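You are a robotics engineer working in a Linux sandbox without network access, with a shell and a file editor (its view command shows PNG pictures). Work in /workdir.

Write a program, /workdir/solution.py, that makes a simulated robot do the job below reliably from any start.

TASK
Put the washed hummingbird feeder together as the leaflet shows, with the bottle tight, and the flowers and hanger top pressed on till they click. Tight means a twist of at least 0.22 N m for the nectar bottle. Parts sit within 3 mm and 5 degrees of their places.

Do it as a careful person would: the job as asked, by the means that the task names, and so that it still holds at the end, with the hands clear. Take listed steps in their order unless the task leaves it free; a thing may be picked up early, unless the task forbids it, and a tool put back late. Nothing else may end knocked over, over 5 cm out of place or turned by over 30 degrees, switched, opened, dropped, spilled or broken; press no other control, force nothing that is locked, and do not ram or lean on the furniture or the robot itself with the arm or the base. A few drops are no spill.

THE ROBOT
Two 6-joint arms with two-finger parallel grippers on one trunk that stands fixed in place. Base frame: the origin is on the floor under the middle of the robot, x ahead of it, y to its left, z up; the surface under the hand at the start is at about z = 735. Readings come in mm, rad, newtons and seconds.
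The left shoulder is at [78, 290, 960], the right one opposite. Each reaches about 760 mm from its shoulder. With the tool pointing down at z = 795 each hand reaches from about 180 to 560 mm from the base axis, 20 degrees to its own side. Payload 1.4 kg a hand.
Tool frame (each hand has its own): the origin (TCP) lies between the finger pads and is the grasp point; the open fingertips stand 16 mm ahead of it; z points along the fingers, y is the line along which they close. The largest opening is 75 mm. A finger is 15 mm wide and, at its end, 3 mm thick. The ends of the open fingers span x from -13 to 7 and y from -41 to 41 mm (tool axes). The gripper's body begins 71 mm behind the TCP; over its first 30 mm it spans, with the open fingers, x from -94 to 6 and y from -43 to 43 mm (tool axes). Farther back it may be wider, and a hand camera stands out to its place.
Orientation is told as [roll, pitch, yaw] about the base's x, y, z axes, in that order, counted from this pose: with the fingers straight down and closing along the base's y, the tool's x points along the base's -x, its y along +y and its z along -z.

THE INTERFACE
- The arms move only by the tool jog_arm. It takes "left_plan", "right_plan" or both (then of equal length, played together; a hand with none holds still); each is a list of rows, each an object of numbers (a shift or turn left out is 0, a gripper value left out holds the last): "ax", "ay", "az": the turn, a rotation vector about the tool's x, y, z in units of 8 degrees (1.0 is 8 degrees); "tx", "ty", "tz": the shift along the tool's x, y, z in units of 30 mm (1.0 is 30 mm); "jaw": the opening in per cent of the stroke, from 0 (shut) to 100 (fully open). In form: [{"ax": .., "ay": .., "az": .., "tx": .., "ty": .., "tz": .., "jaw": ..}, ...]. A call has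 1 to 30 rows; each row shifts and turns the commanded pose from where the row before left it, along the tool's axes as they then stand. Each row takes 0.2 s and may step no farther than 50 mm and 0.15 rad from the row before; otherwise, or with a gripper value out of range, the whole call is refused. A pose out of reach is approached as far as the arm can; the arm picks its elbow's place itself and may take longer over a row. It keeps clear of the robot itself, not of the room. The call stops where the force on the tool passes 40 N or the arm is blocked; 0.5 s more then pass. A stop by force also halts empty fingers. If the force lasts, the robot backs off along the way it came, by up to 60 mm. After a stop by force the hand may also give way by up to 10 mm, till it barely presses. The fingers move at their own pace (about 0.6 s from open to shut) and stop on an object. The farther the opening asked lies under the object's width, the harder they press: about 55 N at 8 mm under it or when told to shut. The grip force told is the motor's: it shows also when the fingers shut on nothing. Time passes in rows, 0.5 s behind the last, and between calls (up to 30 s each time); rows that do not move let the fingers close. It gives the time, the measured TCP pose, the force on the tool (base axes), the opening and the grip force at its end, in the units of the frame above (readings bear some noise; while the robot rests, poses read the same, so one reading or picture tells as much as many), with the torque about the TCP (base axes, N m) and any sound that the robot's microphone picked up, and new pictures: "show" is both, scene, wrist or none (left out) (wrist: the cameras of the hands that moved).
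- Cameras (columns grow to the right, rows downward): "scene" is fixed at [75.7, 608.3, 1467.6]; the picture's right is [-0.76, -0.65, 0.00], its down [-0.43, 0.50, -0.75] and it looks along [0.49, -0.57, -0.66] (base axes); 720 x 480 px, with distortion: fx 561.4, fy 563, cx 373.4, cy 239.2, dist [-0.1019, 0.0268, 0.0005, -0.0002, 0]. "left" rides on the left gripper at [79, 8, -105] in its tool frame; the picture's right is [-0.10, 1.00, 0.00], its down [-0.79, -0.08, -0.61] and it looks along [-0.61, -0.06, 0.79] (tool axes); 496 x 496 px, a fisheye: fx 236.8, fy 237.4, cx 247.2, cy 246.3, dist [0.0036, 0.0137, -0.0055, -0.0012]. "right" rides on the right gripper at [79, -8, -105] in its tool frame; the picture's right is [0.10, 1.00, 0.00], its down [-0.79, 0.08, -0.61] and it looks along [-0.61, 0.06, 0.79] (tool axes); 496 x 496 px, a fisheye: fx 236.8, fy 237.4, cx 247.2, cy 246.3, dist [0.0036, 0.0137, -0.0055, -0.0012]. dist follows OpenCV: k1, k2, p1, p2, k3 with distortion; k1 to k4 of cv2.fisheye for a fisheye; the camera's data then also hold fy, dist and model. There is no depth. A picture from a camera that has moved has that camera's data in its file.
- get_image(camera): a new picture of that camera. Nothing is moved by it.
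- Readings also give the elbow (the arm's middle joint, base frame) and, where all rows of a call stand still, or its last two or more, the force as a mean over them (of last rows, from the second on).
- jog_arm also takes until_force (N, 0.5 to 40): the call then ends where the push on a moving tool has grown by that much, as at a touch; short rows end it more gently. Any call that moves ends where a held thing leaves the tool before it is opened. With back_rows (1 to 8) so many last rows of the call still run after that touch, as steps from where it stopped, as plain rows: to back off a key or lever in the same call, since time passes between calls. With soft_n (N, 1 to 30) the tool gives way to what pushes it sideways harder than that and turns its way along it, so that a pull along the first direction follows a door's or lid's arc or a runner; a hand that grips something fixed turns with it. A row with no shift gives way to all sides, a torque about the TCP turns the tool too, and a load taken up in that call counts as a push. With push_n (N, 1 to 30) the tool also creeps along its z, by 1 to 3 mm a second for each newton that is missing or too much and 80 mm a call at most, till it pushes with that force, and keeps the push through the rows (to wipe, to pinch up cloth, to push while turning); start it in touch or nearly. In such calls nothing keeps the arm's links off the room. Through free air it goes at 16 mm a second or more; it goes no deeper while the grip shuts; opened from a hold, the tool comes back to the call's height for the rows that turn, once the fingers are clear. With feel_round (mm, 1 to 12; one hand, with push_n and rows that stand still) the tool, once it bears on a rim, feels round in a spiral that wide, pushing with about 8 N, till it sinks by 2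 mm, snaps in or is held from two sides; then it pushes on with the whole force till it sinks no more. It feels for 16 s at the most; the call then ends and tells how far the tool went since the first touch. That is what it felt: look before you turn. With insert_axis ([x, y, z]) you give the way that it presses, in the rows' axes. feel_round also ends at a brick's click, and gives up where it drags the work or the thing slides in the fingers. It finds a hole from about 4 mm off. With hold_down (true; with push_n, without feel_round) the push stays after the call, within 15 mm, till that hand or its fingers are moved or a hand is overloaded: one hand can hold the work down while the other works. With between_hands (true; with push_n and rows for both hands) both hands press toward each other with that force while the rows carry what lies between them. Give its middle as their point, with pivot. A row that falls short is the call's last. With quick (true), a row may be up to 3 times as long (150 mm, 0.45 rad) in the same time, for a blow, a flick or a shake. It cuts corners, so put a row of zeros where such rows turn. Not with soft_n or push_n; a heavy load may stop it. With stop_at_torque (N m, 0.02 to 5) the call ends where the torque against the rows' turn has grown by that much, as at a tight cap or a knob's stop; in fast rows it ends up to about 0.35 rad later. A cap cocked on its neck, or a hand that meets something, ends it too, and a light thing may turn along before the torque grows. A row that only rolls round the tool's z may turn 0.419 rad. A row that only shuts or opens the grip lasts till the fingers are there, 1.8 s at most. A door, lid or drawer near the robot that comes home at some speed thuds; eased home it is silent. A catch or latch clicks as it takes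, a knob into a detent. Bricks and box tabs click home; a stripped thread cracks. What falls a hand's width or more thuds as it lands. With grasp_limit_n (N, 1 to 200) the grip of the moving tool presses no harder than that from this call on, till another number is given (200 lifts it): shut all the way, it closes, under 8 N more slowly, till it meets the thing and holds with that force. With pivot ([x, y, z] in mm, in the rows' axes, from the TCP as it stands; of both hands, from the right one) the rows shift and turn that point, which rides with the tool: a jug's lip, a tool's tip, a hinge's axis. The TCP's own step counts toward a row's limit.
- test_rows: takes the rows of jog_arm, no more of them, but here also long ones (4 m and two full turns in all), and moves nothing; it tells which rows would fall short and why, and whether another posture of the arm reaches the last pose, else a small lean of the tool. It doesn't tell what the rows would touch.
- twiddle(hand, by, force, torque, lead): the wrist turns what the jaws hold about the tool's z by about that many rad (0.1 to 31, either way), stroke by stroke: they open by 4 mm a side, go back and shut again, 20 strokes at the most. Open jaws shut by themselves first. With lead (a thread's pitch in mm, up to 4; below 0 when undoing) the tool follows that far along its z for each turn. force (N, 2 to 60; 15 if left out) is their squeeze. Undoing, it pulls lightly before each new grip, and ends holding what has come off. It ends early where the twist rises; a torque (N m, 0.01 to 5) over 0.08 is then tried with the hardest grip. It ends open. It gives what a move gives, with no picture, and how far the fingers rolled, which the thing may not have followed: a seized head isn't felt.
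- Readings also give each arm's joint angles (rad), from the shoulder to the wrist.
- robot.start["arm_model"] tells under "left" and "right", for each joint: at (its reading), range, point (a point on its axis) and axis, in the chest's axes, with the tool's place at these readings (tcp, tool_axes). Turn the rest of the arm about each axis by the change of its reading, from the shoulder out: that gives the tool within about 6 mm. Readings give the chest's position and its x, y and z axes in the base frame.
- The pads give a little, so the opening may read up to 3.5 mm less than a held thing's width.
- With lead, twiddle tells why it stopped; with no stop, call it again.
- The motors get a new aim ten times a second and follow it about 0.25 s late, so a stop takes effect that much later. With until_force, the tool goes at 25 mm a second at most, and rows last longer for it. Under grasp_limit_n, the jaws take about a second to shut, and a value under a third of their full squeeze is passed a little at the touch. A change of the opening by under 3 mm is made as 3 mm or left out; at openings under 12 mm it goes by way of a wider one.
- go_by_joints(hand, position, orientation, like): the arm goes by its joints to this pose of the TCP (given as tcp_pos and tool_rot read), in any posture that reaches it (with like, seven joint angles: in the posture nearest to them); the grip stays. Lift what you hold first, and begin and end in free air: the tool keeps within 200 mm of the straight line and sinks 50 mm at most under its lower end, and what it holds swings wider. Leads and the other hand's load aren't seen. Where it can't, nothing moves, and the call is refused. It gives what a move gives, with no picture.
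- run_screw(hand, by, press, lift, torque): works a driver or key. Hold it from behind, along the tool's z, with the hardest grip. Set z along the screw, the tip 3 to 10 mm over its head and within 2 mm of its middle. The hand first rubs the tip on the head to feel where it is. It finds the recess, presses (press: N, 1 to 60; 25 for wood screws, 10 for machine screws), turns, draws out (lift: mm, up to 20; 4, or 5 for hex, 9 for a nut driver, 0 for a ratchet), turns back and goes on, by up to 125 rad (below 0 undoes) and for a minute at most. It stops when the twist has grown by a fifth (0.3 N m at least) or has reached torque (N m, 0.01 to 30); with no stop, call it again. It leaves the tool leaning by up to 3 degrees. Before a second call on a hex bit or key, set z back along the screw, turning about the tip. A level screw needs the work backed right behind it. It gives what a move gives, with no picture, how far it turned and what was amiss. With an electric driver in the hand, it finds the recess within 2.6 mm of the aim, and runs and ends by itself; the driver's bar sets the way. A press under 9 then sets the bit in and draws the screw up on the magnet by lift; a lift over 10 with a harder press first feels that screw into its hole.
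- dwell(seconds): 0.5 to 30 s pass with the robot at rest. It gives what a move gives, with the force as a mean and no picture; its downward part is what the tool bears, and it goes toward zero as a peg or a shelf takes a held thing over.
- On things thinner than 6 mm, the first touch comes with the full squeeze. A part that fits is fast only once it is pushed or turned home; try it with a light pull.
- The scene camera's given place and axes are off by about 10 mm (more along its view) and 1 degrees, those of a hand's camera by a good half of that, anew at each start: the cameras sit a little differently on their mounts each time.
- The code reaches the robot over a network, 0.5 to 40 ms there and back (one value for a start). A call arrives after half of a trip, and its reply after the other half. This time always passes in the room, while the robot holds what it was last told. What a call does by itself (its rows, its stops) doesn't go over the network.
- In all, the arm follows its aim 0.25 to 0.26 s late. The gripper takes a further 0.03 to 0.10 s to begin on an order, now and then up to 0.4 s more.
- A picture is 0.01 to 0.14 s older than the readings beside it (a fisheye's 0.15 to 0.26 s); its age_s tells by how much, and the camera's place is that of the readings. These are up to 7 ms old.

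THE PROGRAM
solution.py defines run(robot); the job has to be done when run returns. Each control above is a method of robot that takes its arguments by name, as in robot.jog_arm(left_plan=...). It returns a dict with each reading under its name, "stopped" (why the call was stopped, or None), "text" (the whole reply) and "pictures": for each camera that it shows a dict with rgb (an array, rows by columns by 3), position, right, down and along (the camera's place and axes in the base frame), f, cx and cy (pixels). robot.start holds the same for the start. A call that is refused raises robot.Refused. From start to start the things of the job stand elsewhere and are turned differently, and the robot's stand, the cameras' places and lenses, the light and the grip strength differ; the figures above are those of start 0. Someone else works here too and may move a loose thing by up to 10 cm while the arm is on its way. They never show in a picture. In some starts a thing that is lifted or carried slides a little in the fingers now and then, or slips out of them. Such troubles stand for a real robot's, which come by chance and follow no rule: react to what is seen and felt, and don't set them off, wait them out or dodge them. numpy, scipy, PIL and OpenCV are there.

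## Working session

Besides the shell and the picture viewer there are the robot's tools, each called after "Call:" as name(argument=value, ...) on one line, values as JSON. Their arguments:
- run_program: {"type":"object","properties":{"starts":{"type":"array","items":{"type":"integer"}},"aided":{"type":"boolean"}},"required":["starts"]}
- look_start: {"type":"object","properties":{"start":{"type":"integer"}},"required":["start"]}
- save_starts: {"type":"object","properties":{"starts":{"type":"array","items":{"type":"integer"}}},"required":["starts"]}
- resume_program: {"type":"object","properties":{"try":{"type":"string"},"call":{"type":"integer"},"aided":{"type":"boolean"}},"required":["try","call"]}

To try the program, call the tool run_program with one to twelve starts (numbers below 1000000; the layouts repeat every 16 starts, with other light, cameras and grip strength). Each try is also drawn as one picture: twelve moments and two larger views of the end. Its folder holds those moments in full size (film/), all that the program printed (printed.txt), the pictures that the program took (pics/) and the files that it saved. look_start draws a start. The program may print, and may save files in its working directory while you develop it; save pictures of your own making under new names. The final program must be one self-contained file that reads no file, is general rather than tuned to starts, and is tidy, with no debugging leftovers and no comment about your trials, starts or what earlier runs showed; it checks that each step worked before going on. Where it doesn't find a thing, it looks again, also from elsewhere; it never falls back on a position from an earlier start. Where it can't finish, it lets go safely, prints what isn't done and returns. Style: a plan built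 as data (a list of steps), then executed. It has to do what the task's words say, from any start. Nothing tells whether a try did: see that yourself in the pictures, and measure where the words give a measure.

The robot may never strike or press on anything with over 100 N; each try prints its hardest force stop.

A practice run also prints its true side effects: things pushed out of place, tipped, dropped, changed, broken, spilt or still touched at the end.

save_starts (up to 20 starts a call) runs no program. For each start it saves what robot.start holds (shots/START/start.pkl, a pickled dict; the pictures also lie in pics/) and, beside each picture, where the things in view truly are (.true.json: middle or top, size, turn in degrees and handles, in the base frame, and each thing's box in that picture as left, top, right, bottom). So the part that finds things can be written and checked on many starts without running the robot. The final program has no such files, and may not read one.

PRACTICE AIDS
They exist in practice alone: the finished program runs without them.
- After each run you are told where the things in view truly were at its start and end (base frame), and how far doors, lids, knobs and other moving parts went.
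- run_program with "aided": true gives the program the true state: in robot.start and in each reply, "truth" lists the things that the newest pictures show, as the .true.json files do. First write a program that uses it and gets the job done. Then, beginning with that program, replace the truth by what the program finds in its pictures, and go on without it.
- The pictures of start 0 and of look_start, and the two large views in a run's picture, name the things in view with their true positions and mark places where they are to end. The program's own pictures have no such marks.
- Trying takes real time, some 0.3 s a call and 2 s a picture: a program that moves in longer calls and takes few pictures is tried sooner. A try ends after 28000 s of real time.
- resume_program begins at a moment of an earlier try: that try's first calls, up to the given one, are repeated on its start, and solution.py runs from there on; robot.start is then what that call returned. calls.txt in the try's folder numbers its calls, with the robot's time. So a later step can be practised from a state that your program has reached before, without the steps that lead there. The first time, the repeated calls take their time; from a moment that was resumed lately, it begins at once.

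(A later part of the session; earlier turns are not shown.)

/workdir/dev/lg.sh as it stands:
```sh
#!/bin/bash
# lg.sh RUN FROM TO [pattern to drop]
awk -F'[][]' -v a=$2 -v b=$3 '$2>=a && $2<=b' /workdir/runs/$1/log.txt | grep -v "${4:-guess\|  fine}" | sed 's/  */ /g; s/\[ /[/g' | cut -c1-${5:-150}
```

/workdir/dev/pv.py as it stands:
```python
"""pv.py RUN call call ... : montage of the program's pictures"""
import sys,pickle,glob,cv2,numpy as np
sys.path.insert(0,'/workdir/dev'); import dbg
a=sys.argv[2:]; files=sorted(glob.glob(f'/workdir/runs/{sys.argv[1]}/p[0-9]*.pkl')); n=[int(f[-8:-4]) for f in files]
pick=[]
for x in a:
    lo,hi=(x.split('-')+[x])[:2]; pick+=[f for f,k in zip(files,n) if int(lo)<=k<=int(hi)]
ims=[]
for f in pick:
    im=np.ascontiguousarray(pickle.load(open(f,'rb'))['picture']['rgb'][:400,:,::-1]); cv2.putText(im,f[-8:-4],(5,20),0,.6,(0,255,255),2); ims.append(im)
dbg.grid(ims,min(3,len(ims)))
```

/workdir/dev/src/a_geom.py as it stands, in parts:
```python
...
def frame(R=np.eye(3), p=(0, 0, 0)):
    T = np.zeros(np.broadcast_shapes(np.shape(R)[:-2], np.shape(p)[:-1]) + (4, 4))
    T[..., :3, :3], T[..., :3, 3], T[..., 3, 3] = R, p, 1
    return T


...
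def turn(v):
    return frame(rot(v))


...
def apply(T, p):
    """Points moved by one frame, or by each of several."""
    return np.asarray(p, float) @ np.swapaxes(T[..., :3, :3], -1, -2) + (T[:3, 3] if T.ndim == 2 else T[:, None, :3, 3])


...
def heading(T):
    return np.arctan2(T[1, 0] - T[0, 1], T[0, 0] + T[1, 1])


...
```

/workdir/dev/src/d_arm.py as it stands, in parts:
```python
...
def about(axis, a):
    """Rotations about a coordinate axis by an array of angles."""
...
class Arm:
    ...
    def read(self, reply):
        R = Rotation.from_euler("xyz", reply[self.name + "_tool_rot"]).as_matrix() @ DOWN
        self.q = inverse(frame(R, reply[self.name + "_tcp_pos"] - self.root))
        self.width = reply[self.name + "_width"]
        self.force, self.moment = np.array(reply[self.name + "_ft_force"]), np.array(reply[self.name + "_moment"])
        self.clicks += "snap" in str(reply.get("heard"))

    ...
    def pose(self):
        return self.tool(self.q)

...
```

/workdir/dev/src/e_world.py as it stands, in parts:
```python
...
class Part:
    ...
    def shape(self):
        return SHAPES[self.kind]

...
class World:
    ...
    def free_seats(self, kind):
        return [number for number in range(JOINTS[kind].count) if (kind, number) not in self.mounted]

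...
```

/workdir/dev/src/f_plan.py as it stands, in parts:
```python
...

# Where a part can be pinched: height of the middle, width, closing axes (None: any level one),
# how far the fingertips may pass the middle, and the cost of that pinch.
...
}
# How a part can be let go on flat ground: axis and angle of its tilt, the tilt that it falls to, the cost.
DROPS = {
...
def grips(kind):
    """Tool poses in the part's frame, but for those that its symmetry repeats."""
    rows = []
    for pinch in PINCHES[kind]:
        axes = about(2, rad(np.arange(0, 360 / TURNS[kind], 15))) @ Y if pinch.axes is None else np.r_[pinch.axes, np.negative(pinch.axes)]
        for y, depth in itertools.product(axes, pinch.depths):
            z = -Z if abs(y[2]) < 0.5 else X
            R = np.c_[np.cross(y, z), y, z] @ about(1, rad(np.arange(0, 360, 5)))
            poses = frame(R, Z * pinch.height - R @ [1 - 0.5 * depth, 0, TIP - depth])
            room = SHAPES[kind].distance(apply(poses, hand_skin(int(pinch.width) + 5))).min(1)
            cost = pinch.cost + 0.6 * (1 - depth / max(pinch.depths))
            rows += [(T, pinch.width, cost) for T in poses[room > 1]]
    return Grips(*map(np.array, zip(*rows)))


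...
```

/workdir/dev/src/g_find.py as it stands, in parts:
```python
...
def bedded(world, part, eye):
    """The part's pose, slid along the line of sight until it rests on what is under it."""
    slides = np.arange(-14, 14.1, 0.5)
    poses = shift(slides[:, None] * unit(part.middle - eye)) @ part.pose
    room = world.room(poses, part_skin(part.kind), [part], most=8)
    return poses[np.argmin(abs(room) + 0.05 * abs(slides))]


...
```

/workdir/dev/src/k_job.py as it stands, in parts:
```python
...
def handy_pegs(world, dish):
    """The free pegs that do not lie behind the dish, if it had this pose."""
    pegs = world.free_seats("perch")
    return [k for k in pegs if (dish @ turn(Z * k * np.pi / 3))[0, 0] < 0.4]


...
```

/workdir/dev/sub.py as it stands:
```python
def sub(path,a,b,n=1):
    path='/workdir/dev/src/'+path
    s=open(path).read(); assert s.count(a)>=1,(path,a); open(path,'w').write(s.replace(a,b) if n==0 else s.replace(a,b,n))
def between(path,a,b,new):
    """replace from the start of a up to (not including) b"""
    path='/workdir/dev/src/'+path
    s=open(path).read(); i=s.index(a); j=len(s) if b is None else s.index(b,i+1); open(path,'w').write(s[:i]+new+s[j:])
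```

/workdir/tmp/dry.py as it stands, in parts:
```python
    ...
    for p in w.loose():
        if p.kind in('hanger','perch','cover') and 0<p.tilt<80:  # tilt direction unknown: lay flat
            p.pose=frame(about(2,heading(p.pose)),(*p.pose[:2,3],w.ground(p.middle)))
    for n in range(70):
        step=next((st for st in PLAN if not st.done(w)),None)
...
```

```bash
cd /workdir && python - <<'E'
import sys; sys.path.insert(0,'/workdir/dev')
from sub import *
between('f_plan.py','# Where a part can be pinched','# How a part can be let go','''# Where a part can be pinched: the middle, the width, the closing axis (None: any level one),
# how far the fingertips may pass the middle, and the cost of that pinch.
Pinch = namedtuple("Pinch", "middle width axis depths cost")
PINCHES = {
    "dish": [Pinch(42 * Z, 21.8, None, (10, 14), 0)],
    "perch": [Pinch(8.5 * Z, 15.9, Y, (2, 3.5, 5), 0), Pinch(10.5 * Z, 15.9, X, (1.5, 3), 1.5), Pinch(7.5 * Z, 15, Z, (2, 5), 1),
              Pinch((29.1, 0, 3.4), 37.4, Y, (1.5,), 4), Pinch((29.1, 12, 3.4), 6.8, X, (1.5,), 5), Pinch((29.1, -12, 3.4), 6.8, X, (1.5,), 5)],
    "cover": [Pinch(17 * Z, 38, None, (1, 2.5, 4), 0)],
    "flower": [Pinch(14 * Z, 28.3, None, (3, 5, 7), 0), Pinch(5 * Z, 18, None, (1.5, 3, 4.5), 0.5)],
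    "bottle": [Pinch(98 * Z, 55, None, (10, 16), 0), Pinch(72 * Z, 55, None, (10, 16), 0.3)],
    "hanger": [Pinch(4.5 * Z, 55, None, (0, 1, 2.5), 0)],
}
''')
sub('f_plan.py','if pinch.axes is None else np.r_[pinch.axes, np.negative(pinch.axes)]','if pinch.axis is None else [pinch.axis, -pinch.axis]')
sub('f_plan.py','Z * pinch.height - R @','pinch.middle - R @')
sub('k_job.py','''    """The free pegs that do not lie behind the dish, if it had this pose."""
    pegs = world.free_seats("perch")
    return [k for k in pegs if (dish @ turn(Z * k * np.pi / 3))[0, 0] < 0.4]''','''    """The free pegs that point toward the robot, if the dish had this pose."""
    return [k for k in world.free_seats("perch") if (dish @ turn(Z * k * np.pi / 3))[0, 0] < -0.4]''')
p='/workdir/tmp/dry.py'
s=open(p).read()
a=s.index("        if p.kind in('hanger'"); b=s.index("    for n in range(70)")
s=s[:a]+'''        if p.kind in('hanger','perch','cover') and 0<p.tilt<80:  # tilt direction unknown: away from the mat
            m=p.middle; l=apply(inv(w.mat),m)[:2]; k=np.argmax(abs(l)-MAT_HALF); d=np.eye(3)[k]*np.sign(l[k])
            R=rot(np.cross(Z,d)*rad(p.tilt))@about(2,heading(p.pose)); p.pose=frame(R,m-R@p.shape.middle); p.pose=bedded(w,p,m+Z*100)
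'''+s[b:]
open(p,'w').write(s)
E
export OMP_NUM_THREADS=1 OPENBLAS_NUM_THREADS=1; (timeout 570 python tmp/dry.py 0 1 2 3 4 5 6 9 > tmp/d1.txt 2>&1 &  timeout 570 python tmp/dry.py 7 8 10 11 12 13 14 15 > tmp/d2.txt 2>&1; wait); cat tmp/d1.txt tmp/d2.txt
```

```text
0 15 19 legs 34 s: d0R1.4* p0R1.0* p0L5.3 p0L1.1* d0L0.6* p0L1.1* p0L2.3* d0L0.6* p0L2.0* p20L1.6* c0L1.3* f0R0.6* f0R0.9* f0R0.7* f0R1.3* f0R1.5* f0R1.6* b0R1.3* h0R2.2*
1 -15 20 legs 30 s: d0L1.4* p0L0.9* p0L5.7 p0R1.1* d0R0.6* p0L2.2* p0L0.9* d0R0.6* p0L1.0* p0L2.1* c0L1.3* f0R0.7* f0R0.5* f0R0.5* f0R1.3* f0R1.3* f180R6.8 f65L1.7* b0R1.4* h0R2.1*
2 0 21 legs 30 s: f0R0.5 d0L1.3* p0L1.2* p0L2.2* d0L0.8* p22L1.1* p0L2.1* d0L0.8* p0L1.1* p20L5.1 p0R1.0* c0L1.3* f7R1.2* f0R0.7* f0R0.6* f0R1.3* f0R1.3* f0R1.5* b90R6.0 b90L2.0* h24R1.9*
3 -10 21 legs 31 s: p0L1.0 p0L0.9 d0R1.1* p0L1.0* p0R1.4* d0R0.7* p0L1.1* p0L2.1* d0R0.7* p0L2.0* p0L1.8* c0L1.3* f0R1.0* f0R0.5* f0R0.7* f0R1.3* f0R1.3* f180R6.8 f65L1.7* b89R2.2* h15R3.3*
4 0 21 legs 30 s: p20L0.7 f0R0.5 d0L1.4* p0L2.1* p0L2.2* d0L0.8* p0L1.1* p0L6.6* d0L0.8* p0L1.1* p0L2.1* c0L1.3* f0R0.5* f0R0.5* f0R0.7* f0R1.3* f0R1.3* !no flower can be taken [ 752. -182.  743.] b90R2.0* h0R2.2*
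5 25 21 legs 30 s: p0R0.7 d0L1.2* p0L2.1* p0L2.2* d0L0.4* p0L1.2* p0L2.1* d0L0.4* p0L4.7 p0R0.8* d0L0.4* p0R0.8* c0L1.3* f0R0.9* f0R0.7* f0R1.0* f0R1.4* f0R1.5* f0R1.7* b90R4.9* h18R3.2*
6 0 23 legs 39 s: p0L0.7 d0L1.4* p0L1.0* p0L2.0* d0L0.8* p0L1.0* p0L2.2* d0L0.8* p0L2.1* p0L6.4 p0L1.0* c0L1.3* f0R0.7* f0R0.5* f180R6.7 f65L1.7* f0R1.3* f180R6.7 f65L1.7* f0R1.5* b90R6.5 b90L2.0* h0R3.0*
9 0 19 legs 31 s: d0R1.3* p21R1.1* p0L1.2* d0L0.8* p0L1.1* p0L2.1* d0L0.8* p0L2.1* p0L1.1* c0L1.3* f0R0.7* f0R0.5* f0R2.5* f0R0.6* f0R1.3* f180R6.9 f65L1.4* b90R2.1* h0R3.1*
7 0 21 legs 31 s: f0R0.4 d0R1.3* p20L1.9* p0L2.3* d0L0.8* p0L1.1* p0L2.3* d0L0.8* p0L2.1* p20L2.1* c6L1.6* f0R0.5* f0R0.5* f0R0.7* f0R2.3* !no flower can be taken [ 779. -284.  743.] [ 544. -380.  746.] b90R6.0 b90L2.0* h0R2.2*
8 20 22 legs 32 s: p19L0.7 d0L1.2* p0L2.1* p0L2.1* d0L0.5* p90L7.0 p0R0.9* p0L2.2* d0L0.4* p0L2.2* d0L0.5* p0L4.7 p0R0.8* c0L1.3* f0R0.7* f0R0.7* f0R1.2* f0R1.3* f0R2.5* f0R1.5* b90R2.7* h26R1.3*
10 45 23 legs 32 s: f0L0.5 b90R1.3 d0L0.9* p0L2.1* p21L2.2* d0L0.3* p20L1.6* p0L2.1* d0L0.3* p0L2.1* d0L0.3* p0L4.9 p0R1.1* c0L1.6* f0R0.9* f0L0.5* f0R0.8* f0L0.5* f0R1.6* f180R6.8 f65R2.6* b90L1.8* h0R3.0*
11 0 20 legs 30 s: f0L0.4 d0R1.3* p36R1.3* p0L6.1 p0L1.0* d0R0.8* p0L2.1* p0L2.2* d0R0.8* p17L1.0* p20L2.0* c0L1.3* f0R1.1* f0R0.6* f0R0.8* f0L0.5* f0R1.3* f0R1.5* b90R3.3* h0R2.9*
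12 25 21 legs 30 s: d0L1.1* p0L2.1* p18L1.2* d0L0.4* p0L2.1* p0L2.2* d0L0.4* p0L4.6 p0R0.8* d0L0.4* p0L2.3* c0L1.3* f0R1.3* f0R0.6* f0R1.0* f0R1.4* f0R1.7* f3R1.8* !no bottle can be taken [685. -91. 774.] h0R3.1*
13 15 23 legs 32 s: f0R0.4 b90L1.5 d0L1.3* p23R1.7* p0L2.3* d0L0.6* p0L2.0* p0L2.2* d0L0.6* p0L1.1* p0L4.7 p0R0.8* c0L1.3* f0R0.7* f0R0.7* f0R0.7* f0R1.3* f180R6.7 f65L1.3* !no flower can be taken [ 780. -211.  743.] b0L0.7* h0R2.2*
14 0 20 legs 28 s: f0R0.5 b90R1.5 d0L1.0* p0L2.1* p0L2.3* d0L0.8* p0L2.1* p0L2.2* d0L0.8* p0L2.1* p0L1.0* c6L1.8* f63R4.3* f0R0.8* f0R0.6* f0R1.3* f0R1.3* f0R2.5* b90R3.3* h0R2.3*
15 0 24 legs 38 s: f0R0.4 d0L1.2* p0L2.1* p0L1.0* d0R0.8* p0L1.0* p0L4.8 p0R1.0* d0R0.8* p0L2.1* p19L1.1* c0L1.3* f0R0.6* f0R0.5* f180R6.7 f65L1.7* f1R0.6* f180R6.8 f65L1.3* !no flower can be taken [ 750. -239.  743.] b90R6.4 b90L2.1* h0R2.6*
```

Call:
run_program(starts=[0,1,2,3], aided=true)

```text
start 0: the program ran to its end; ended at 2205 s after 1293 calls; force stops 1, the hardest at 40 N; side effects: none; picture: runs/035_start0/film.png
truly, at the start (base frame, mm): nectar dish middle [613.0, -9.0, 773.0], turned 98.0 degrees; feeder cover middle [640.0, 235.0, 758.0], turned -90.0 degrees; perch middle [518.0, 305.0, 754.0], turned 180.0 degrees; perch middle [366.0, 256.0, 742.0], turned -111.0 degrees; perch middle [577.0, 127.0, 754.0], turned -78.0 degrees; perch middle [431.0, 265.0, 754.0], turned -18.0 degrees; perch middle [498.0, 375.0, 747.0], turned -30.0 degrees; perch middle [353.0, -66.0, 742.0], turned 100.0 degrees; feeding flower middle [515.0, -201.0, 755.0], turned -163.0 degrees; feeding flower middle [477.0, -289.0, 755.0], turned 21.0 degrees; feeding flower middle [498.0, -393.0, 743.0], turned 173.0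 degrees; feeding flower middle [601.0, -395.0, 743.0], turned 34.0 degrees; feeding flower middle [391.0, -262.0, 743.0], turned -143.0 degrees; feeding flower middle [517.0, -337.0, 755.0], turned -179.0 degrees; nectar bottle middle [655.0, -200.0, 814.0], turned -90.0 degrees; hanger top middle [602.0, -273.0, 769.0], turned -9.0 degrees
truly, at the end (base frame, mm): nectar dish middle [478.0, -27.0, 773.0], turned 55.0 degrees; feeder cover middle [478.0, -27.0, 777.0], turned 115.0 degrees; perch middle [570.0, -34.0, 758.0], turned -4.0 degrees; perch middle [426.0, -102.0, 758.0], turned -123.0 degrees; perch middle [386.0, -18.0, 758.0], turned 176.0 degrees; perch middle [517.0, -110.0, 758.0], turned -64.0 degrees; perch middle [531.0, 49.0, 758.0], turned 57.0 degrees; perch middle [440.0, 57.0, 758.0], turned 116.0 degrees; feeding flower middle [506.0, 12.0, 784.0], turned 0.0 degrees; feeding flower middle [525.0, -31.0, 784.0], turned 148.0 degrees; feeding flower middle [432.0, -22.0, 784.0], turned 81.0 degrees; feeding flower middle [451.0, -65.0, 784.0], turned -40.0 degrees; feeding flower middle [459.0, 16.0, 784.0], turned 18.0 degrees; feeding flower middle [498.0, -69.0, 784.0], turned 70.0 degrees; nectar bottle middle [478.0, -27.0, 855.0], turned 127.0 degrees; hanger top middle [602.0, -273.0, 769.0], turned -9.0 degrees
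set the dish ready: the dish lies otherwise than it seemed to
put the six perches on their pegs: the perch lies otherwise than it seemed to
put the six perches on their pegs: the perch lies otherwise than it seemed to
put the six perches on their pegs: the perch lies otherwise than it seemed to
put the six perches on their pegs: the perch lies otherwise than it seemed to
put the six perches on their pegs: the perch lies otherwise than it seemed to
put the six perches on their pegs: the perch lies otherwise than it seemed to
put the six perches on their pegs: the left arm stopped (stopped in row 19 (left hand): the force on the tool passed its limit at 40 N (the readings are from after the stop); the commanded pose is now the measured one)
put the cover on the dish: the cover lies otherwise than it seemed to
click the six flowers onto the cover: there is no clear way
click the six flowers onto the cover: the flower does not go on
click the six flowers onto the cover: the flower does not go on
screw the bottle tight: a move was refused (row 1 steps farther than a row can; nothing moved)
screw the bottle tight: a move was refused (row 1 steps farther than a row can; nothing moved)
screw the bottle tight: a move was refused (row 1 steps farther than a row can; nothing moved)
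screw the bottle tight: a move was refused (row 1 steps farther than a row can; nothing moved)

start 1: the program ran to its end; ended at 1667 s after 881 calls; force stops 1, the hardest at 45 N; side effects: feeder flower3 is still touched; picture: runs/035_start1/film.png
truly, at the start (base frame, mm): nectar dish middle [618.0, 23.0, 773.0], turned -177.0 degrees; feeder cover middle [648.0, 397.0, 758.0], turned -160.0 degrees; perch middle [518.0, 355.0, 754.0], turned 180.0 degrees; perch middle [353.0, 289.0, 742.0], turned 50.0 degrees; perch middle [599.0, 184.0, 754.0], turned -84.0 degrees; perch middle [445.0, 342.0, 754.0], turned 98.0 degrees; perch middle [486.0, 254.0, 754.0], turned -132.0 degrees; perch middle [373.0, 84.0, 742.0], turned -49.0 degrees; feeding flower middle [558.0, -153.0, 755.0], turned -58.0 degrees; feeding flower middle [447.0, -282.0, 755.0], turned 13.0 degrees; feeding flower middle [576.0, -208.0, 755.0], turned 80.0 degrees; feeding flower middle [511.0, -377.0, 743.0], turned 40.0 degrees; feeding flower middle [506.0, -193.0, 755.0], turned 175.0 degrees; feeding flower middle [369.0, -189.0, 743.0], turned -149.0 degrees; nectar bottle middle [655.0, -150.0, 814.0], turned -90.0 degrees; hanger top middle [613.0, -275.0, 769.0], turned -72.0 degrees
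truly, at the end (base frame, mm): nectar dish middle [478.0, -12.0, 773.0], turned -151.0 degrees; feeder cover middle [478.0, -12.0, 777.0], turned 149.0 degrees; perch middle [399.0, 35.0, 758.0], turned 149.0 degrees; perch middle [479.0, 81.0, 758.0], turned 91.0 degrees; perch middle [398.0, -56.0, 758.0], turned -151.0 degrees; perch middle [558.0, -58.0, 758.0], turned -31.0 degrees; perch middle [559.0, 34.0, 758.0], turned 29.0 degrees; perch middle [477.0, -103.0, 758.0], turned -91.0 degrees; feeding flower middle [437.0, -35.0, 784.0], turned -116.0 degrees; feeding flower middle [518.0, -36.0, 784.0], turned 35.0 degrees; feeding flower middle [438.0, 12.0, 784.0], turned -58.0 degrees; feeding flower middle [507.0, -258.0, 782.0], turned 59.0 degrees; feeding flower middle [479.0, 35.0, 784.0], turned -151.0 degrees; feeding flower middle [477.0, -59.0, 784.0], turned -117.0 degrees; nectar bottle middle [655.0, -150.0, 814.0], turned -90.0 degrees; hanger top middle [613.0, -275.0, 769.0], turned -72.0 degrees
put the six perches on their pegs: the perch lies otherwise than it seemed to
put the six perches on their pegs: the perch lies otherwise than it seemed to
put the six perches on their pegs: the perch is gone from its place
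put the six perches on their pegs: the perch lies otherwise than it seemed to
put the six perches on their pegs: the left arm stopped (stopped in row 1 (left hand): the force on the tool passed its limit at 45 N (the readings are from after the stop); the commanded pose is now the measured one)
click the six flowers onto the cover: there is no clear way
click the six flowers onto the cover: there is no clear way
click the six flowers onto the cover: there is no clear way
click the six flowers onto the cover: there is no clear way
click the six flowers onto the cover: there is no clear way
click the six flowers onto the cover: there is no clear way
click the six flowers onto the cover: there is no room to set the flower down
click the six flowers onto the cover: the flower is gone from its place
click the six flowers onto the cover: the right arm stopped (stopped in row 5 (right hand): the arm was blocked (hand on something outside); the commanded pose is now the measured one)
click the six flowers onto the cover: there is no clear way

start 2: the program ran to its end; ended at 1456 s after 728 calls; force stops 0; side effects: feeder flower4 is still touched; picture: runs/035_start2/film.png
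truly, at the start (base frame, mm): nectar dish middle [637.0, 108.0, 773.0], turned 89.0 degrees; feeder cover middle [640.0, 285.0, 758.0], turned -90.0 degrees; perch middle [509.0, 328.0, 754.0], turned 166.0 degrees; perch middle [592.0, 416.0, 747.0], turned 11.0 degrees; perch middle [481.0, 162.0, 754.0], turned 80.0 degrees; perch middle [431.0, 381.0, 754.0], turned 89.0 degrees; perch middle [389.0, 315.0, 747.0], turned -90.0 degrees; perch middle [377.0, 227.0, 742.0], turned -160.0 degrees; feeding flower middle [500.0, -82.0, 755.0], turned -121.0 degrees; feeding flower middle [394.0, -201.0, 744.0], turned -140.0 degrees; feeding flower middle [536.0, -302.0, 755.0], turned 20.0 degrees; feeding flower middle [433.0, -352.0, 743.0], turned -143.0 degrees; feeding flower middle [548.0, -221.0, 755.0], turned -18.0 degrees; feeding flower middle [418.0, -303.0, 755.0], turned -1.0 degrees; nectar bottle middle [631.0, -115.0, 774.0], turned 108.0 degrees; hanger top middle [634.0, -330.0, 766.0], turned -168.0 degrees
truly, at the end (base frame, mm): nectar dish middle [478.0, 4.0, 773.0], turned -150.0 degrees; feeder cover middle [478.0, 5.0, 777.0], turned -150.0 degrees; perch middle [478.0, 96.0, 758.0], turned 91.0 degrees; perch middle [398.0, -43.0, 758.0], turned -150.0 degrees; perch middle [558.0, -42.0, 758.0], turned -30.0 degrees; perch middle [557.0, 51.0, 758.0], turned 30.0 degrees; perch middle [398.0, 50.0, 758.0], turned 150.0 degrees; perch middle [478.0, -88.0, 758.0], turned -89.0 degrees; feeding flower middle [322.0, -235.0, 743.0], turned -138.0 degrees; feeding flower middle [437.0, -19.0, 784.0], turned 167.0 degrees; feeding flower middle [536.0, -302.0, 755.0], turned 20.0 degrees; feeding flower middle [433.0, -352.0, 743.0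], turned -143.0 degrees; feeding flower middle [499.0, 288.0, 774.0], turned -39.0 degrees; feeding flower middle [418.0, -303.0, 755.0], turned -1.0 degrees; nectar bottle middle [632.0, -115.0, 774.0], turned 111.0 degrees; hanger top middle [634.0, -331.0, 766.0], turned -168.0 degrees
set the dish ready: the left arm stopped (stopped in row 5 (left hand): the held thing left the tool; the commanded pose is now the measured one)
tune the arms to the work: the right hand's sightings of the dish do not agree
put the six perches on their pegs: the bottle lies otherwise than it seemed to
put the six perches on their pegs: the perch lies otherwise than it seemed to
put the six perches on their pegs: the perch lies otherwise than it seemed to
put the six perches on their pegs: the perch lies otherwise than it seemed to
put the six perches on their pegs: the perch lies otherwise than it seemed to
put the six perches on their pegs: the perch lies otherwise than it seemed to
put the six perches on their pegs: the perch lies otherwise than it seemed to
put the cover on the dish: the cover lies otherwise than it seemed to
click the six flowers onto the cover: the right arm stopped (stopped in row 2 (right hand): the arm was blocked; the commanded pose is now the measured one)
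click the six flowers onto the cover: the right arm stopped (stopped in row 2 (right hand): the arm was blocked; the commanded pose is now the measured one)
click the six flowers onto the cover: the flower does not go on
click the six flowers onto the cover: there is no clear way

start 3: the program ran to its end; ended at 399 s after 168 calls; force stops 0; side effects: none; picture: runs/035_start3/film.png
truly, at the start (base frame, mm): nectar dish middle [600.0, -60.0, 773.0], turned -90.0 degrees; feeder cover middle [640.0, 185.0, 758.0], turned -90.0 degrees; perch middle [514.0, 255.0, 754.0], turned -141.0 degrees; perch middle [573.0, 328.0, 742.0], turned 71.0 degrees; perch middle [529.0, 63.0, 754.0], turned 179.0 degrees; perch middle [432.0, 242.0, 754.0], turned -107.0 degrees; perch middle [451.0, 139.0, 754.0], turned -107.0 degrees; perch middle [444.0, 69.0, 754.0], turned -120.0 degrees; feeding flower middle [505.0, -210.0, 755.0], turned -53.0 degrees; feeding flower middle [500.0, -326.0, 755.0], turned 136.0 degrees; feeding flower middle [388.0, -330.0, 743.0], turned -174.0 degrees; feeding flower middle [551.0, -327.0, 755.0], turned -9.0 degrees; feeding flower middle [505.0, -471.0, 743.0], turned 78.0 degrees; feeding flower middle [575.0, -417.0, 755.0], turned -85.0 degrees; nectar bottle middle [585.0, -198.0, 774.0], turned -97.0 degrees; hanger top middle [672.0, -443.0, 763.0], turned 167.0 degrees
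truly, at the end (base frame, mm): nectar dish middle [473.0, -14.0, 773.0], turned -90.0 degrees; feeder cover middle [640.0, 185.0, 758.0], turned -90.0 degrees; perch middle [514.0, 255.0, 754.0], turned -141.0 degrees; perch middle [573.0, 328.0, 742.0], turned 71.0 degrees; perch middle [464.0, 361.0, 742.0], turned -164.0 degrees; perch middle [432.0, 242.0, 754.0], turned -107.0 degrees; perch middle [451.0, 139.0, 754.0], turned -107.0 degrees; perch middle [328.0, 237.0, 742.0], turned -13.0 degrees; feeding flower middle [505.0, -210.0, 755.0], turned -53.0 degrees; feeding flower middle [500.0, -326.0, 755.0], turned 136.0 degrees; feeding flower middle [388.0, -330.0, 743.0], turned -174.0 degrees; feeding flower middle [551.0, -327.0, 755.0], turned -10.0 degrees; feeding flower middle [505.0, -471.0, 743.0], turned 78.0 degrees; feeding flower middle [575.0, -417.0, 755.0], turned -85.0 degrees; nectar bottle middle [641.0, -207.0, 775.0], turned -1.0 degrees; hanger top middle [672.0, -443.0, 763.0], turned 167.0 degrees
set the dish ready: the perch lies otherwise than it seemed to
set the dish ready: the perch lies otherwise than it seemed to
set the dish ready: the bottle lies otherwise than it seemed to
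put the six perches on their pegs: a move was refused (row 4 steps farther than a row can; nothing moved)
put the six perches on their pegs: a move was refused (row 4 steps farther than a row can; nothing moved)
put the six perches on their pegs: a move was refused (row 4 steps farther than a row can; nothing moved)
put the six perches on their pegs: a move was refused (row 4 steps farther than a row can; nothing moved)
```

```bash
cd /workdir && grep -h "flaws\|mat " runs/035_start*/log.txt | sed 's/  */ /g; s/\[ /[/g' | cut -c1-170; echo; grep -h "  raw" runs/035_start[012]/log.txt | awk '{$1="";$2="";printf "%s;",$0}' | sed 's/  */ /g; s/\[ /[/g'; echo; grep -h -B1 "lies otherwise" runs/035_start*/log.txt | grep found | sed 's/  */ /g; s/\[ /[/g' | tr '\n' ';'
```

```text
[20] flaws left 8 0.99 [0.4 0.2 0.4 0.5 0.4 0.2] [1.6 -1.2 0.6 -3. 0.3 1.5] [-26.9 -6.2 3.2] [0. 0. 0. 0. 0. 0.]
[39] flaws right 8 2.05 [0.5 0.5 0.6 0.9 0.8 0.3] [1.5 -0.3 0.4 0.6 0.2 1. ] [3.7 -4.9 4. ] [0. 0. 0. 0. 0. 0.]
[56] mat [559.2 -0.1 747. ] 1.25 []
[98] flaws right 8 2.35 [0.5 0.6 1. 0.7 0.8 0.5] [1.4 -0.4 0.5 0.6 0.3 0.9] [2.9 -3.5 1.7] [-0.1 0.1 0. 0. 0. -0. ]
[116] flaws left 8 2.53 [0.6 0.6 1.1 0.8 0.5 0.3] [1.8 -0.5 0.5 -3.5 0.5 1.4] [-30.7 -5. 4.5] [0.3 -2.3 0. 0. 0. -0.3]
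[23] flaws left 8 2.06 [0.3 0.5 0.1 0.7 0.8 0.3] [-1. -0.3 -0.4 1.1 -0.2 -1. ] [8.8 6.3 -0. ] [0. 0. 0. 0. 0. 0.]
[41] flaws right 8 3.56 [0.4 0.6 1.1 1.1 1.1 0.2] [-1.4 -0.3 0.3 2.3 -0.4 -0.8] [5.1 6.3 2. ] [0. 0. 0. 0. 0. 0.]
[58] mat [567.9 34.1 747. ] -1.00 []
[97] flaws left 8 2.32 [0.4 0.5 0.6 0.8 0.8 0.4] [-1.1 -0.2 -0.5 1.2 -0.4 -1. ] [8.2 6. -1.1] [-0.5 -0.7 0. 0. 0. -0.1]
[117] flaws right 8 3.59 [0.5 0.7 1.2 0.9 0.9 0.7] [-1.4 -0.4 0.4 2.4 -0.3 -0.8] [4.5 6.9 -1.4] [-1.5 1.7 0. 0. 0. 0.1]
[22] flaws left 8 1.21 [0.2 0.6 0.3 0.5 0.3 0.3] [-0.4 -1. 0.8 0.8 -1.1 2.9] [8.3 -18.9 1.9] [0. 0. 0. 0. 0. 0.]
[36] flaws right 8 1.01 [0.2 0.2 0.2 0.5 0.2 0.3] [-0.6 -0.4 -0.2 -4.3 -1.2 -2.3] [-21.4 -14.3 4.3] [0. 0. 0. 0. 0. 0.]
[53] mat [568.8 27.8 747. ] 0.00 []
[143] flaws left 8 1.54 [0.5 0.5 0.6 0.6 0.4 0.4] [-0.4 -0.7 0.6 0.7 -1.2 2.9] [6.9 -18.6 1.1] [0. 0.1 0. 0. 0. 0. ]
[162] flaws right 8 20.69 [2.1 5.1 3.5 2.4 1.2 0.3] [-0.8 -0.1 -0.2 -4.4 -1.4 -2.2] [-22.2 -16.1 3.7] [-0. 0.7 0. 0. 0. 0. ]
[179] flaws right 8 5.24 [1.4 1. 0.7 0.6 0.3 0.4] [-0.4 -0.2 -0.4 -4.3 -1.1 -2. ] [-21. -18.2 2.9] [0.4 0.6 0. 0. 0. -0.1]
[23] flaws left 8 1.18 [0.4 0.6 0.3 0.7 0.4 0.5] [-1.6 -0.5 0.3 0.1 -0.5 -2. ] [9.2 10.6 5. ] [0. 0. 0. 0. 0. 0.]
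[38] flaws right 8 1.67 [0.1 0.2 0.3 0.7 0.1 0.3] [-2.1 -1. 0.5 2.1 -0.5 3.2] [0.7 10.4 -1.6] [0. 0. 0. 0. 0. 0.]
[55] mat [564.8 -60.7 747. ] -1.50 []
[142] flaws right 8 2.66 [0.5 0.7 1.1 1. 0.9 0.6] [-1.8 -0.7 0.8 1.8 -0.5 3.3] [1. 8.6 -0.2] [-1.3 -0.9 0. 0. 0. -0. ]
[159] flaws left 7 1.83 [0.6 0.7 1. 0.7 0.9 0.5] [-1.4 -0.5 0.1 0.3 -0.3 -1.8] [6.9 10.3 0.7] [-0.6 -4.3 0. 0. 0. -0.2]

 [51.9 36.5 -0.6]; [0.5 -1.3 2.6]; [0.2 -0.9 -0.3]; [-0.5 0.4 1.3]; [103.3 -10.3 -0.9]; [-0.8 0.3 1.8]; [-0.1 -0.4 0.3]; [101.1 -8.5 -0.6]; [2. 0. -1.5]; [-1.5 1.5 2.1]; [2.8 0.7 -2. ]; [0. 0. 0.]; [1. 0.1 -1.7]; [1.7 0.3 -3.1]; [0.7 0.3 -1.3]; [1.4 0.1 -1.4]; [0.9 -1.3 -1.9]; [1.8 0.1 -1.7]; [2. 0.7 -2.1]; [1.9 -2. -2.1]; [1.6 0.4 -1.2]; [-49.5 -20. -0.6]; [-0.1 0.2 0.4]; [-0. 0. 0.5]; [-0.6 -2.3 3.8]; [96.2 8.3 -0.1]; [-1.5 -0.6 1.2]; [-0.3 -0.3 0.9]; [-0.5 -0.5 0.7]; [94.5 9.5 -0.6]; [-0. 0.4 0.3]; [101.6 5.9 -0.9]; [-0.7 0. 0.7]; [1.5 0. -1.3]; [-0.1 0.2 -0.5]; [1. 0.4 -2.2]; [1.2 0.5 -2.1]; [-0.3 0.5 -1.4]; [-0.2 -0.4 0.9]; [0. 0. 0.]; [1.8 0.9 -2.2]; [2.4 0.3 -2.6]; [2.6 0.8 -2.9]; [2. 0.3 -2.2]; [1.9 0.7 -2.2]; [0.7 0.9 -6.4]; [1.2 0.9 -3.1]; [1.1 0.1 -2.8]; [-0.3 -0.2 0.4]; [-67.8 -89.7 -0.6]; [-58.7 -94.5 -0.7]; [-0.3 -0.8 1.3]; [-0.4 -0.1 0.3]; [98.5 13.2 -0.8]; [-0.1 0.3 0.4]; [-0.7 0.3 0.7]; [92.6 10.9 -0.5]; [0.1 0.6 0.8]; [90.6 13. -0.8]; [0.1 -0.3 -0.4]; [-0.5 -0.2 0.9]; [1.1 0.2 -1. ]; [3.3 -0.5 -4.4]; [1.2 0.3 -1.5]; [1.9 0.5 -2.3]; [-0.2 -0.1 0.4]; [0. 0. 0.];
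[60] found [-86.6 -38.7 0.6 0.1 0.1 0.7];[120] found [4.2 5.5 -15.6 -0.3 -0.3 0.7];[154] found [10.2 0.2 -13.8 -0.4 -0.4 -0.4];[247] found [5.7 5.4 -17.1 0.4 1. -0.8];[291] found [3.8 4.7 -17.7 -0.5 -0.2 -0.3];[372] found [5.6 11.4 -8.3 -33.1 1.7 7.2];[377] found [46.1 -23. -20.5 58.7 91.5 76.5];[423] found [7.8 5.7 -12.5 -0.3 0.1 -0. ];[121] found [6. -4.6 -13.7 0.7 -0.6 -0.1];[159] found [12.2 -1.8 -12.7 0.2 -0.2 -0.7];[257] found [4.8 6.2 -17. 0.2 -0.2 -0.3];[182] found [14.2 4.2 -6.9 0. 0. -0.6];[186] found [4.3 -7.5 -13.5 -0.4 0.3 0.2];[224] found [6.2 -1.2 -14.8 -1. 0.1 -0.8];[278] found [5.8 5.7 -14.6 0.8 0.6 0.3];[281] found [7.9 2.2 -15.5 -0.3 0.8 -0.3];[365] found [9.8 6.5 -15.7 0.5 -1.3 0.6];[428] found [9. -2.1 -11.3 1.4 0.7 -0.8];[482] found [10.7 3.2 -10.9 0.4 -0.1 0.1];[58] found [10.9 -0.2 -15.9 0.2 -0.3 -0.3];[78] found [8. -3.6 -15.1 0.3 0.7 -0.3];[99] found [-16.3 -157.9 2. 123.6 -19.5 127.9];
```

```bash
cd /workdir && grep -n "MISHAP" runs/035_start[0123]/log.txt | grep -v otherwise | sed 's/runs.035_start//; s/log.txt:[0-9]*://' | cut -c1-90; dev/lg.sh 035_start0 366 395 "  fine\|  seen" 230
```

```text
0/[381] MISHAP the left arm stopped (stopped in row 19 (left hand): the force on the tool 
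0/[535] MISHAP there is no clear way
0/[658] MISHAP the flower does not go on
0/[715] MISHAP the flower does not go on
0/[1185] MISHAP a move was refused (row 1 steps farther than a row can; nothing moved)
0/[1223] MISHAP a move was refused (row 1 steps farther than a row can; nothing moved)
0/[1256] MISHAP a move was refused (row 1 steps farther than a row can; nothing moved)
0/[1289] MISHAP a move was refused (row 1 steps farther than a row can; nothing moved)
1/[254] MISHAP the perch is gone from its place
1/[271] MISHAP the left arm stopped (stopped in row 1 (left hand): the force on the tool p
1/[514] MISHAP there is no clear way
1/[584] MISHAP there is no clear way
1/[651] MISHAP there is no clear way
1/[707] MISHAP there is no clear way
1/[728] MISHAP there is no clear way
1/[754] MISHAP there is no clear way
1/[825] MISHAP there is no room to set the flower down
1/[838] MISHAP the flower is gone from its place
1/[853] MISHAP the right arm stopped (stopped in row 5 (right hand): the arm was blocked (
1/[881] MISHAP there is no clear way
2/[92] MISHAP the left arm stopped (stopped in row 5 (left hand): the held thing left the 
2/[162] MISHAP the right hand's sightings of the dish do not agree
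2/[607] MISHAP the right arm stopped (stopped in row 2 (right hand): the arm was blocked; 
2/[650] MISHAP the right arm stopped (stopped in row 2 (right hand): the arm was blocked; 
2/[705] MISHAP the flower does not go on
2/[728] MISHAP there is no clear way
3/[160] MISHAP a move was refused (row 4 steps farther than a row can; nothing moved)
3/[161] MISHAP a move was refused (row 4 steps farther than a row can; nothing moved)
3/[162] MISHAP a move was refused (row 4 steps farther than a row can; nothing moved)
3/[163] MISHAP a move was refused (row 4 steps farther than a row can; nothing moved)
[369] feeder 0.52 1079 [1.2 1.8 0.9 0.1 -0.1 -0. ]
[369] follow perch 0.65 0.67 197 [-0.3 -1.1 0.4 -0.9 -0.2 -1.5]
[369] seated ('perch', 1) [-0.3 -1.1 0.4 -0.9 -0.2 -1.5]
[369] ==== STEP put the six perches on their pegs t 756.40 cpu 178 wall 724
[369] leg perch [469.8 374.5 756. ] 54.23 left 2.96 0 [388.9 -36.5 771.6] 33.93 34.64
[372] guess perch [482.8 375.8 755. ] [(0, 21, -26, 30), (85, 40, 73, 93), (160, 27, 15, 77), (16, 19, -40, 54), (84, 39, 90, 46), (77, 31, 30, 59), (87, 46, 100, 100)] 0.28 124
[372] found [5.6 11.4 -8.3 -33.1 1.7 7.2]
[372] MISHAP the perch lies otherwise than it seemed to
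[372] ==== STEP put the six perches on their pegs t 764.10 cpu 180 wall 731
[374] leg perch [476.9 384.3 754.5] 86.51 left 7.59 0 [360.7 -53.3 763.8] 55.26 54.64
[377] guess perch [459.2 388.3 755. ] [(1, 28, 7, 70), (37, 40, 27, 83), (132, 32, 11, 78), (113, 29, 8, 57), (19, 76, 100, 100), (80, 27, 5, 51), (86, 35, 11, 42)] 0.73 234
[377] found [46.1 -23. -20.5 58.7 91.5 76.5]
[377] MISHAP the perch lies otherwise than it seemed to
[377] ==== STEP put the six perches on their pegs t 774.30 cpu 182 wall 741
[379] leg perch [476.9 380.7 746.3] 18.93 left 3.04 0 [397.3 -31.4 772.5] 20.77 5.36
[381] t=784.4 left n=19 {} p=[470.4 391.1 757.6] F=[0.5, 0.5, -0.3] M=[0.0, 0.02, -0.03] w=29.5 stop=stopped in row 19 (left hand): the force on the tool passed its limit at 40 N (the readings are from after the stop); the command
[381] MISHAP the left arm stopped (stopped in row 19 (left hand): the force on the tool passed its limit at 40 N (the readings are from after the stop); the commanded pose is now the measured one)
[381] ==== STEP put the six perches on their pegs t 784.40 cpu 183 wall 745
[383] leg perch [476.9 380.7 746.3] 18.93 left 3.30 0 [396.8 -31.7 774. ] 20.77 5.36
[386] guess perch [465.6 392.4 755. ] [(2, 36, 23, 56), (96, 46, 38, 92), (157, 67, 81, 97), (77, 39, 20, 46), (106, 59, 43, 79), (85, 31, 13, 66), (20, 80, 100, 100)] 0.68 181
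[386] guess bottle [636.8 546.8 755. ] [(0, 7, -1790, -26883), (89, 8, -3068, -54696), (90, 8, -1502, -47909), (90, 4, -2012, -57384), (32, 12, -1669, -12850), (31, 11, -1837, -8765), (36, 6, -1760, -34534), (51, 18, -1434, -31271
[386] found [3. 1.1 0.3 -0.6 0.3 -0. ]
[386] raw [-1.5 1.5 2.1]
[395] follow perch 0.79 0.80 176 [-2.5 -0.4 -1.9 -0. 0.2 0. ]
[395] at [-2.9 -0. -1.4 0.1 0.3 0.1]
```

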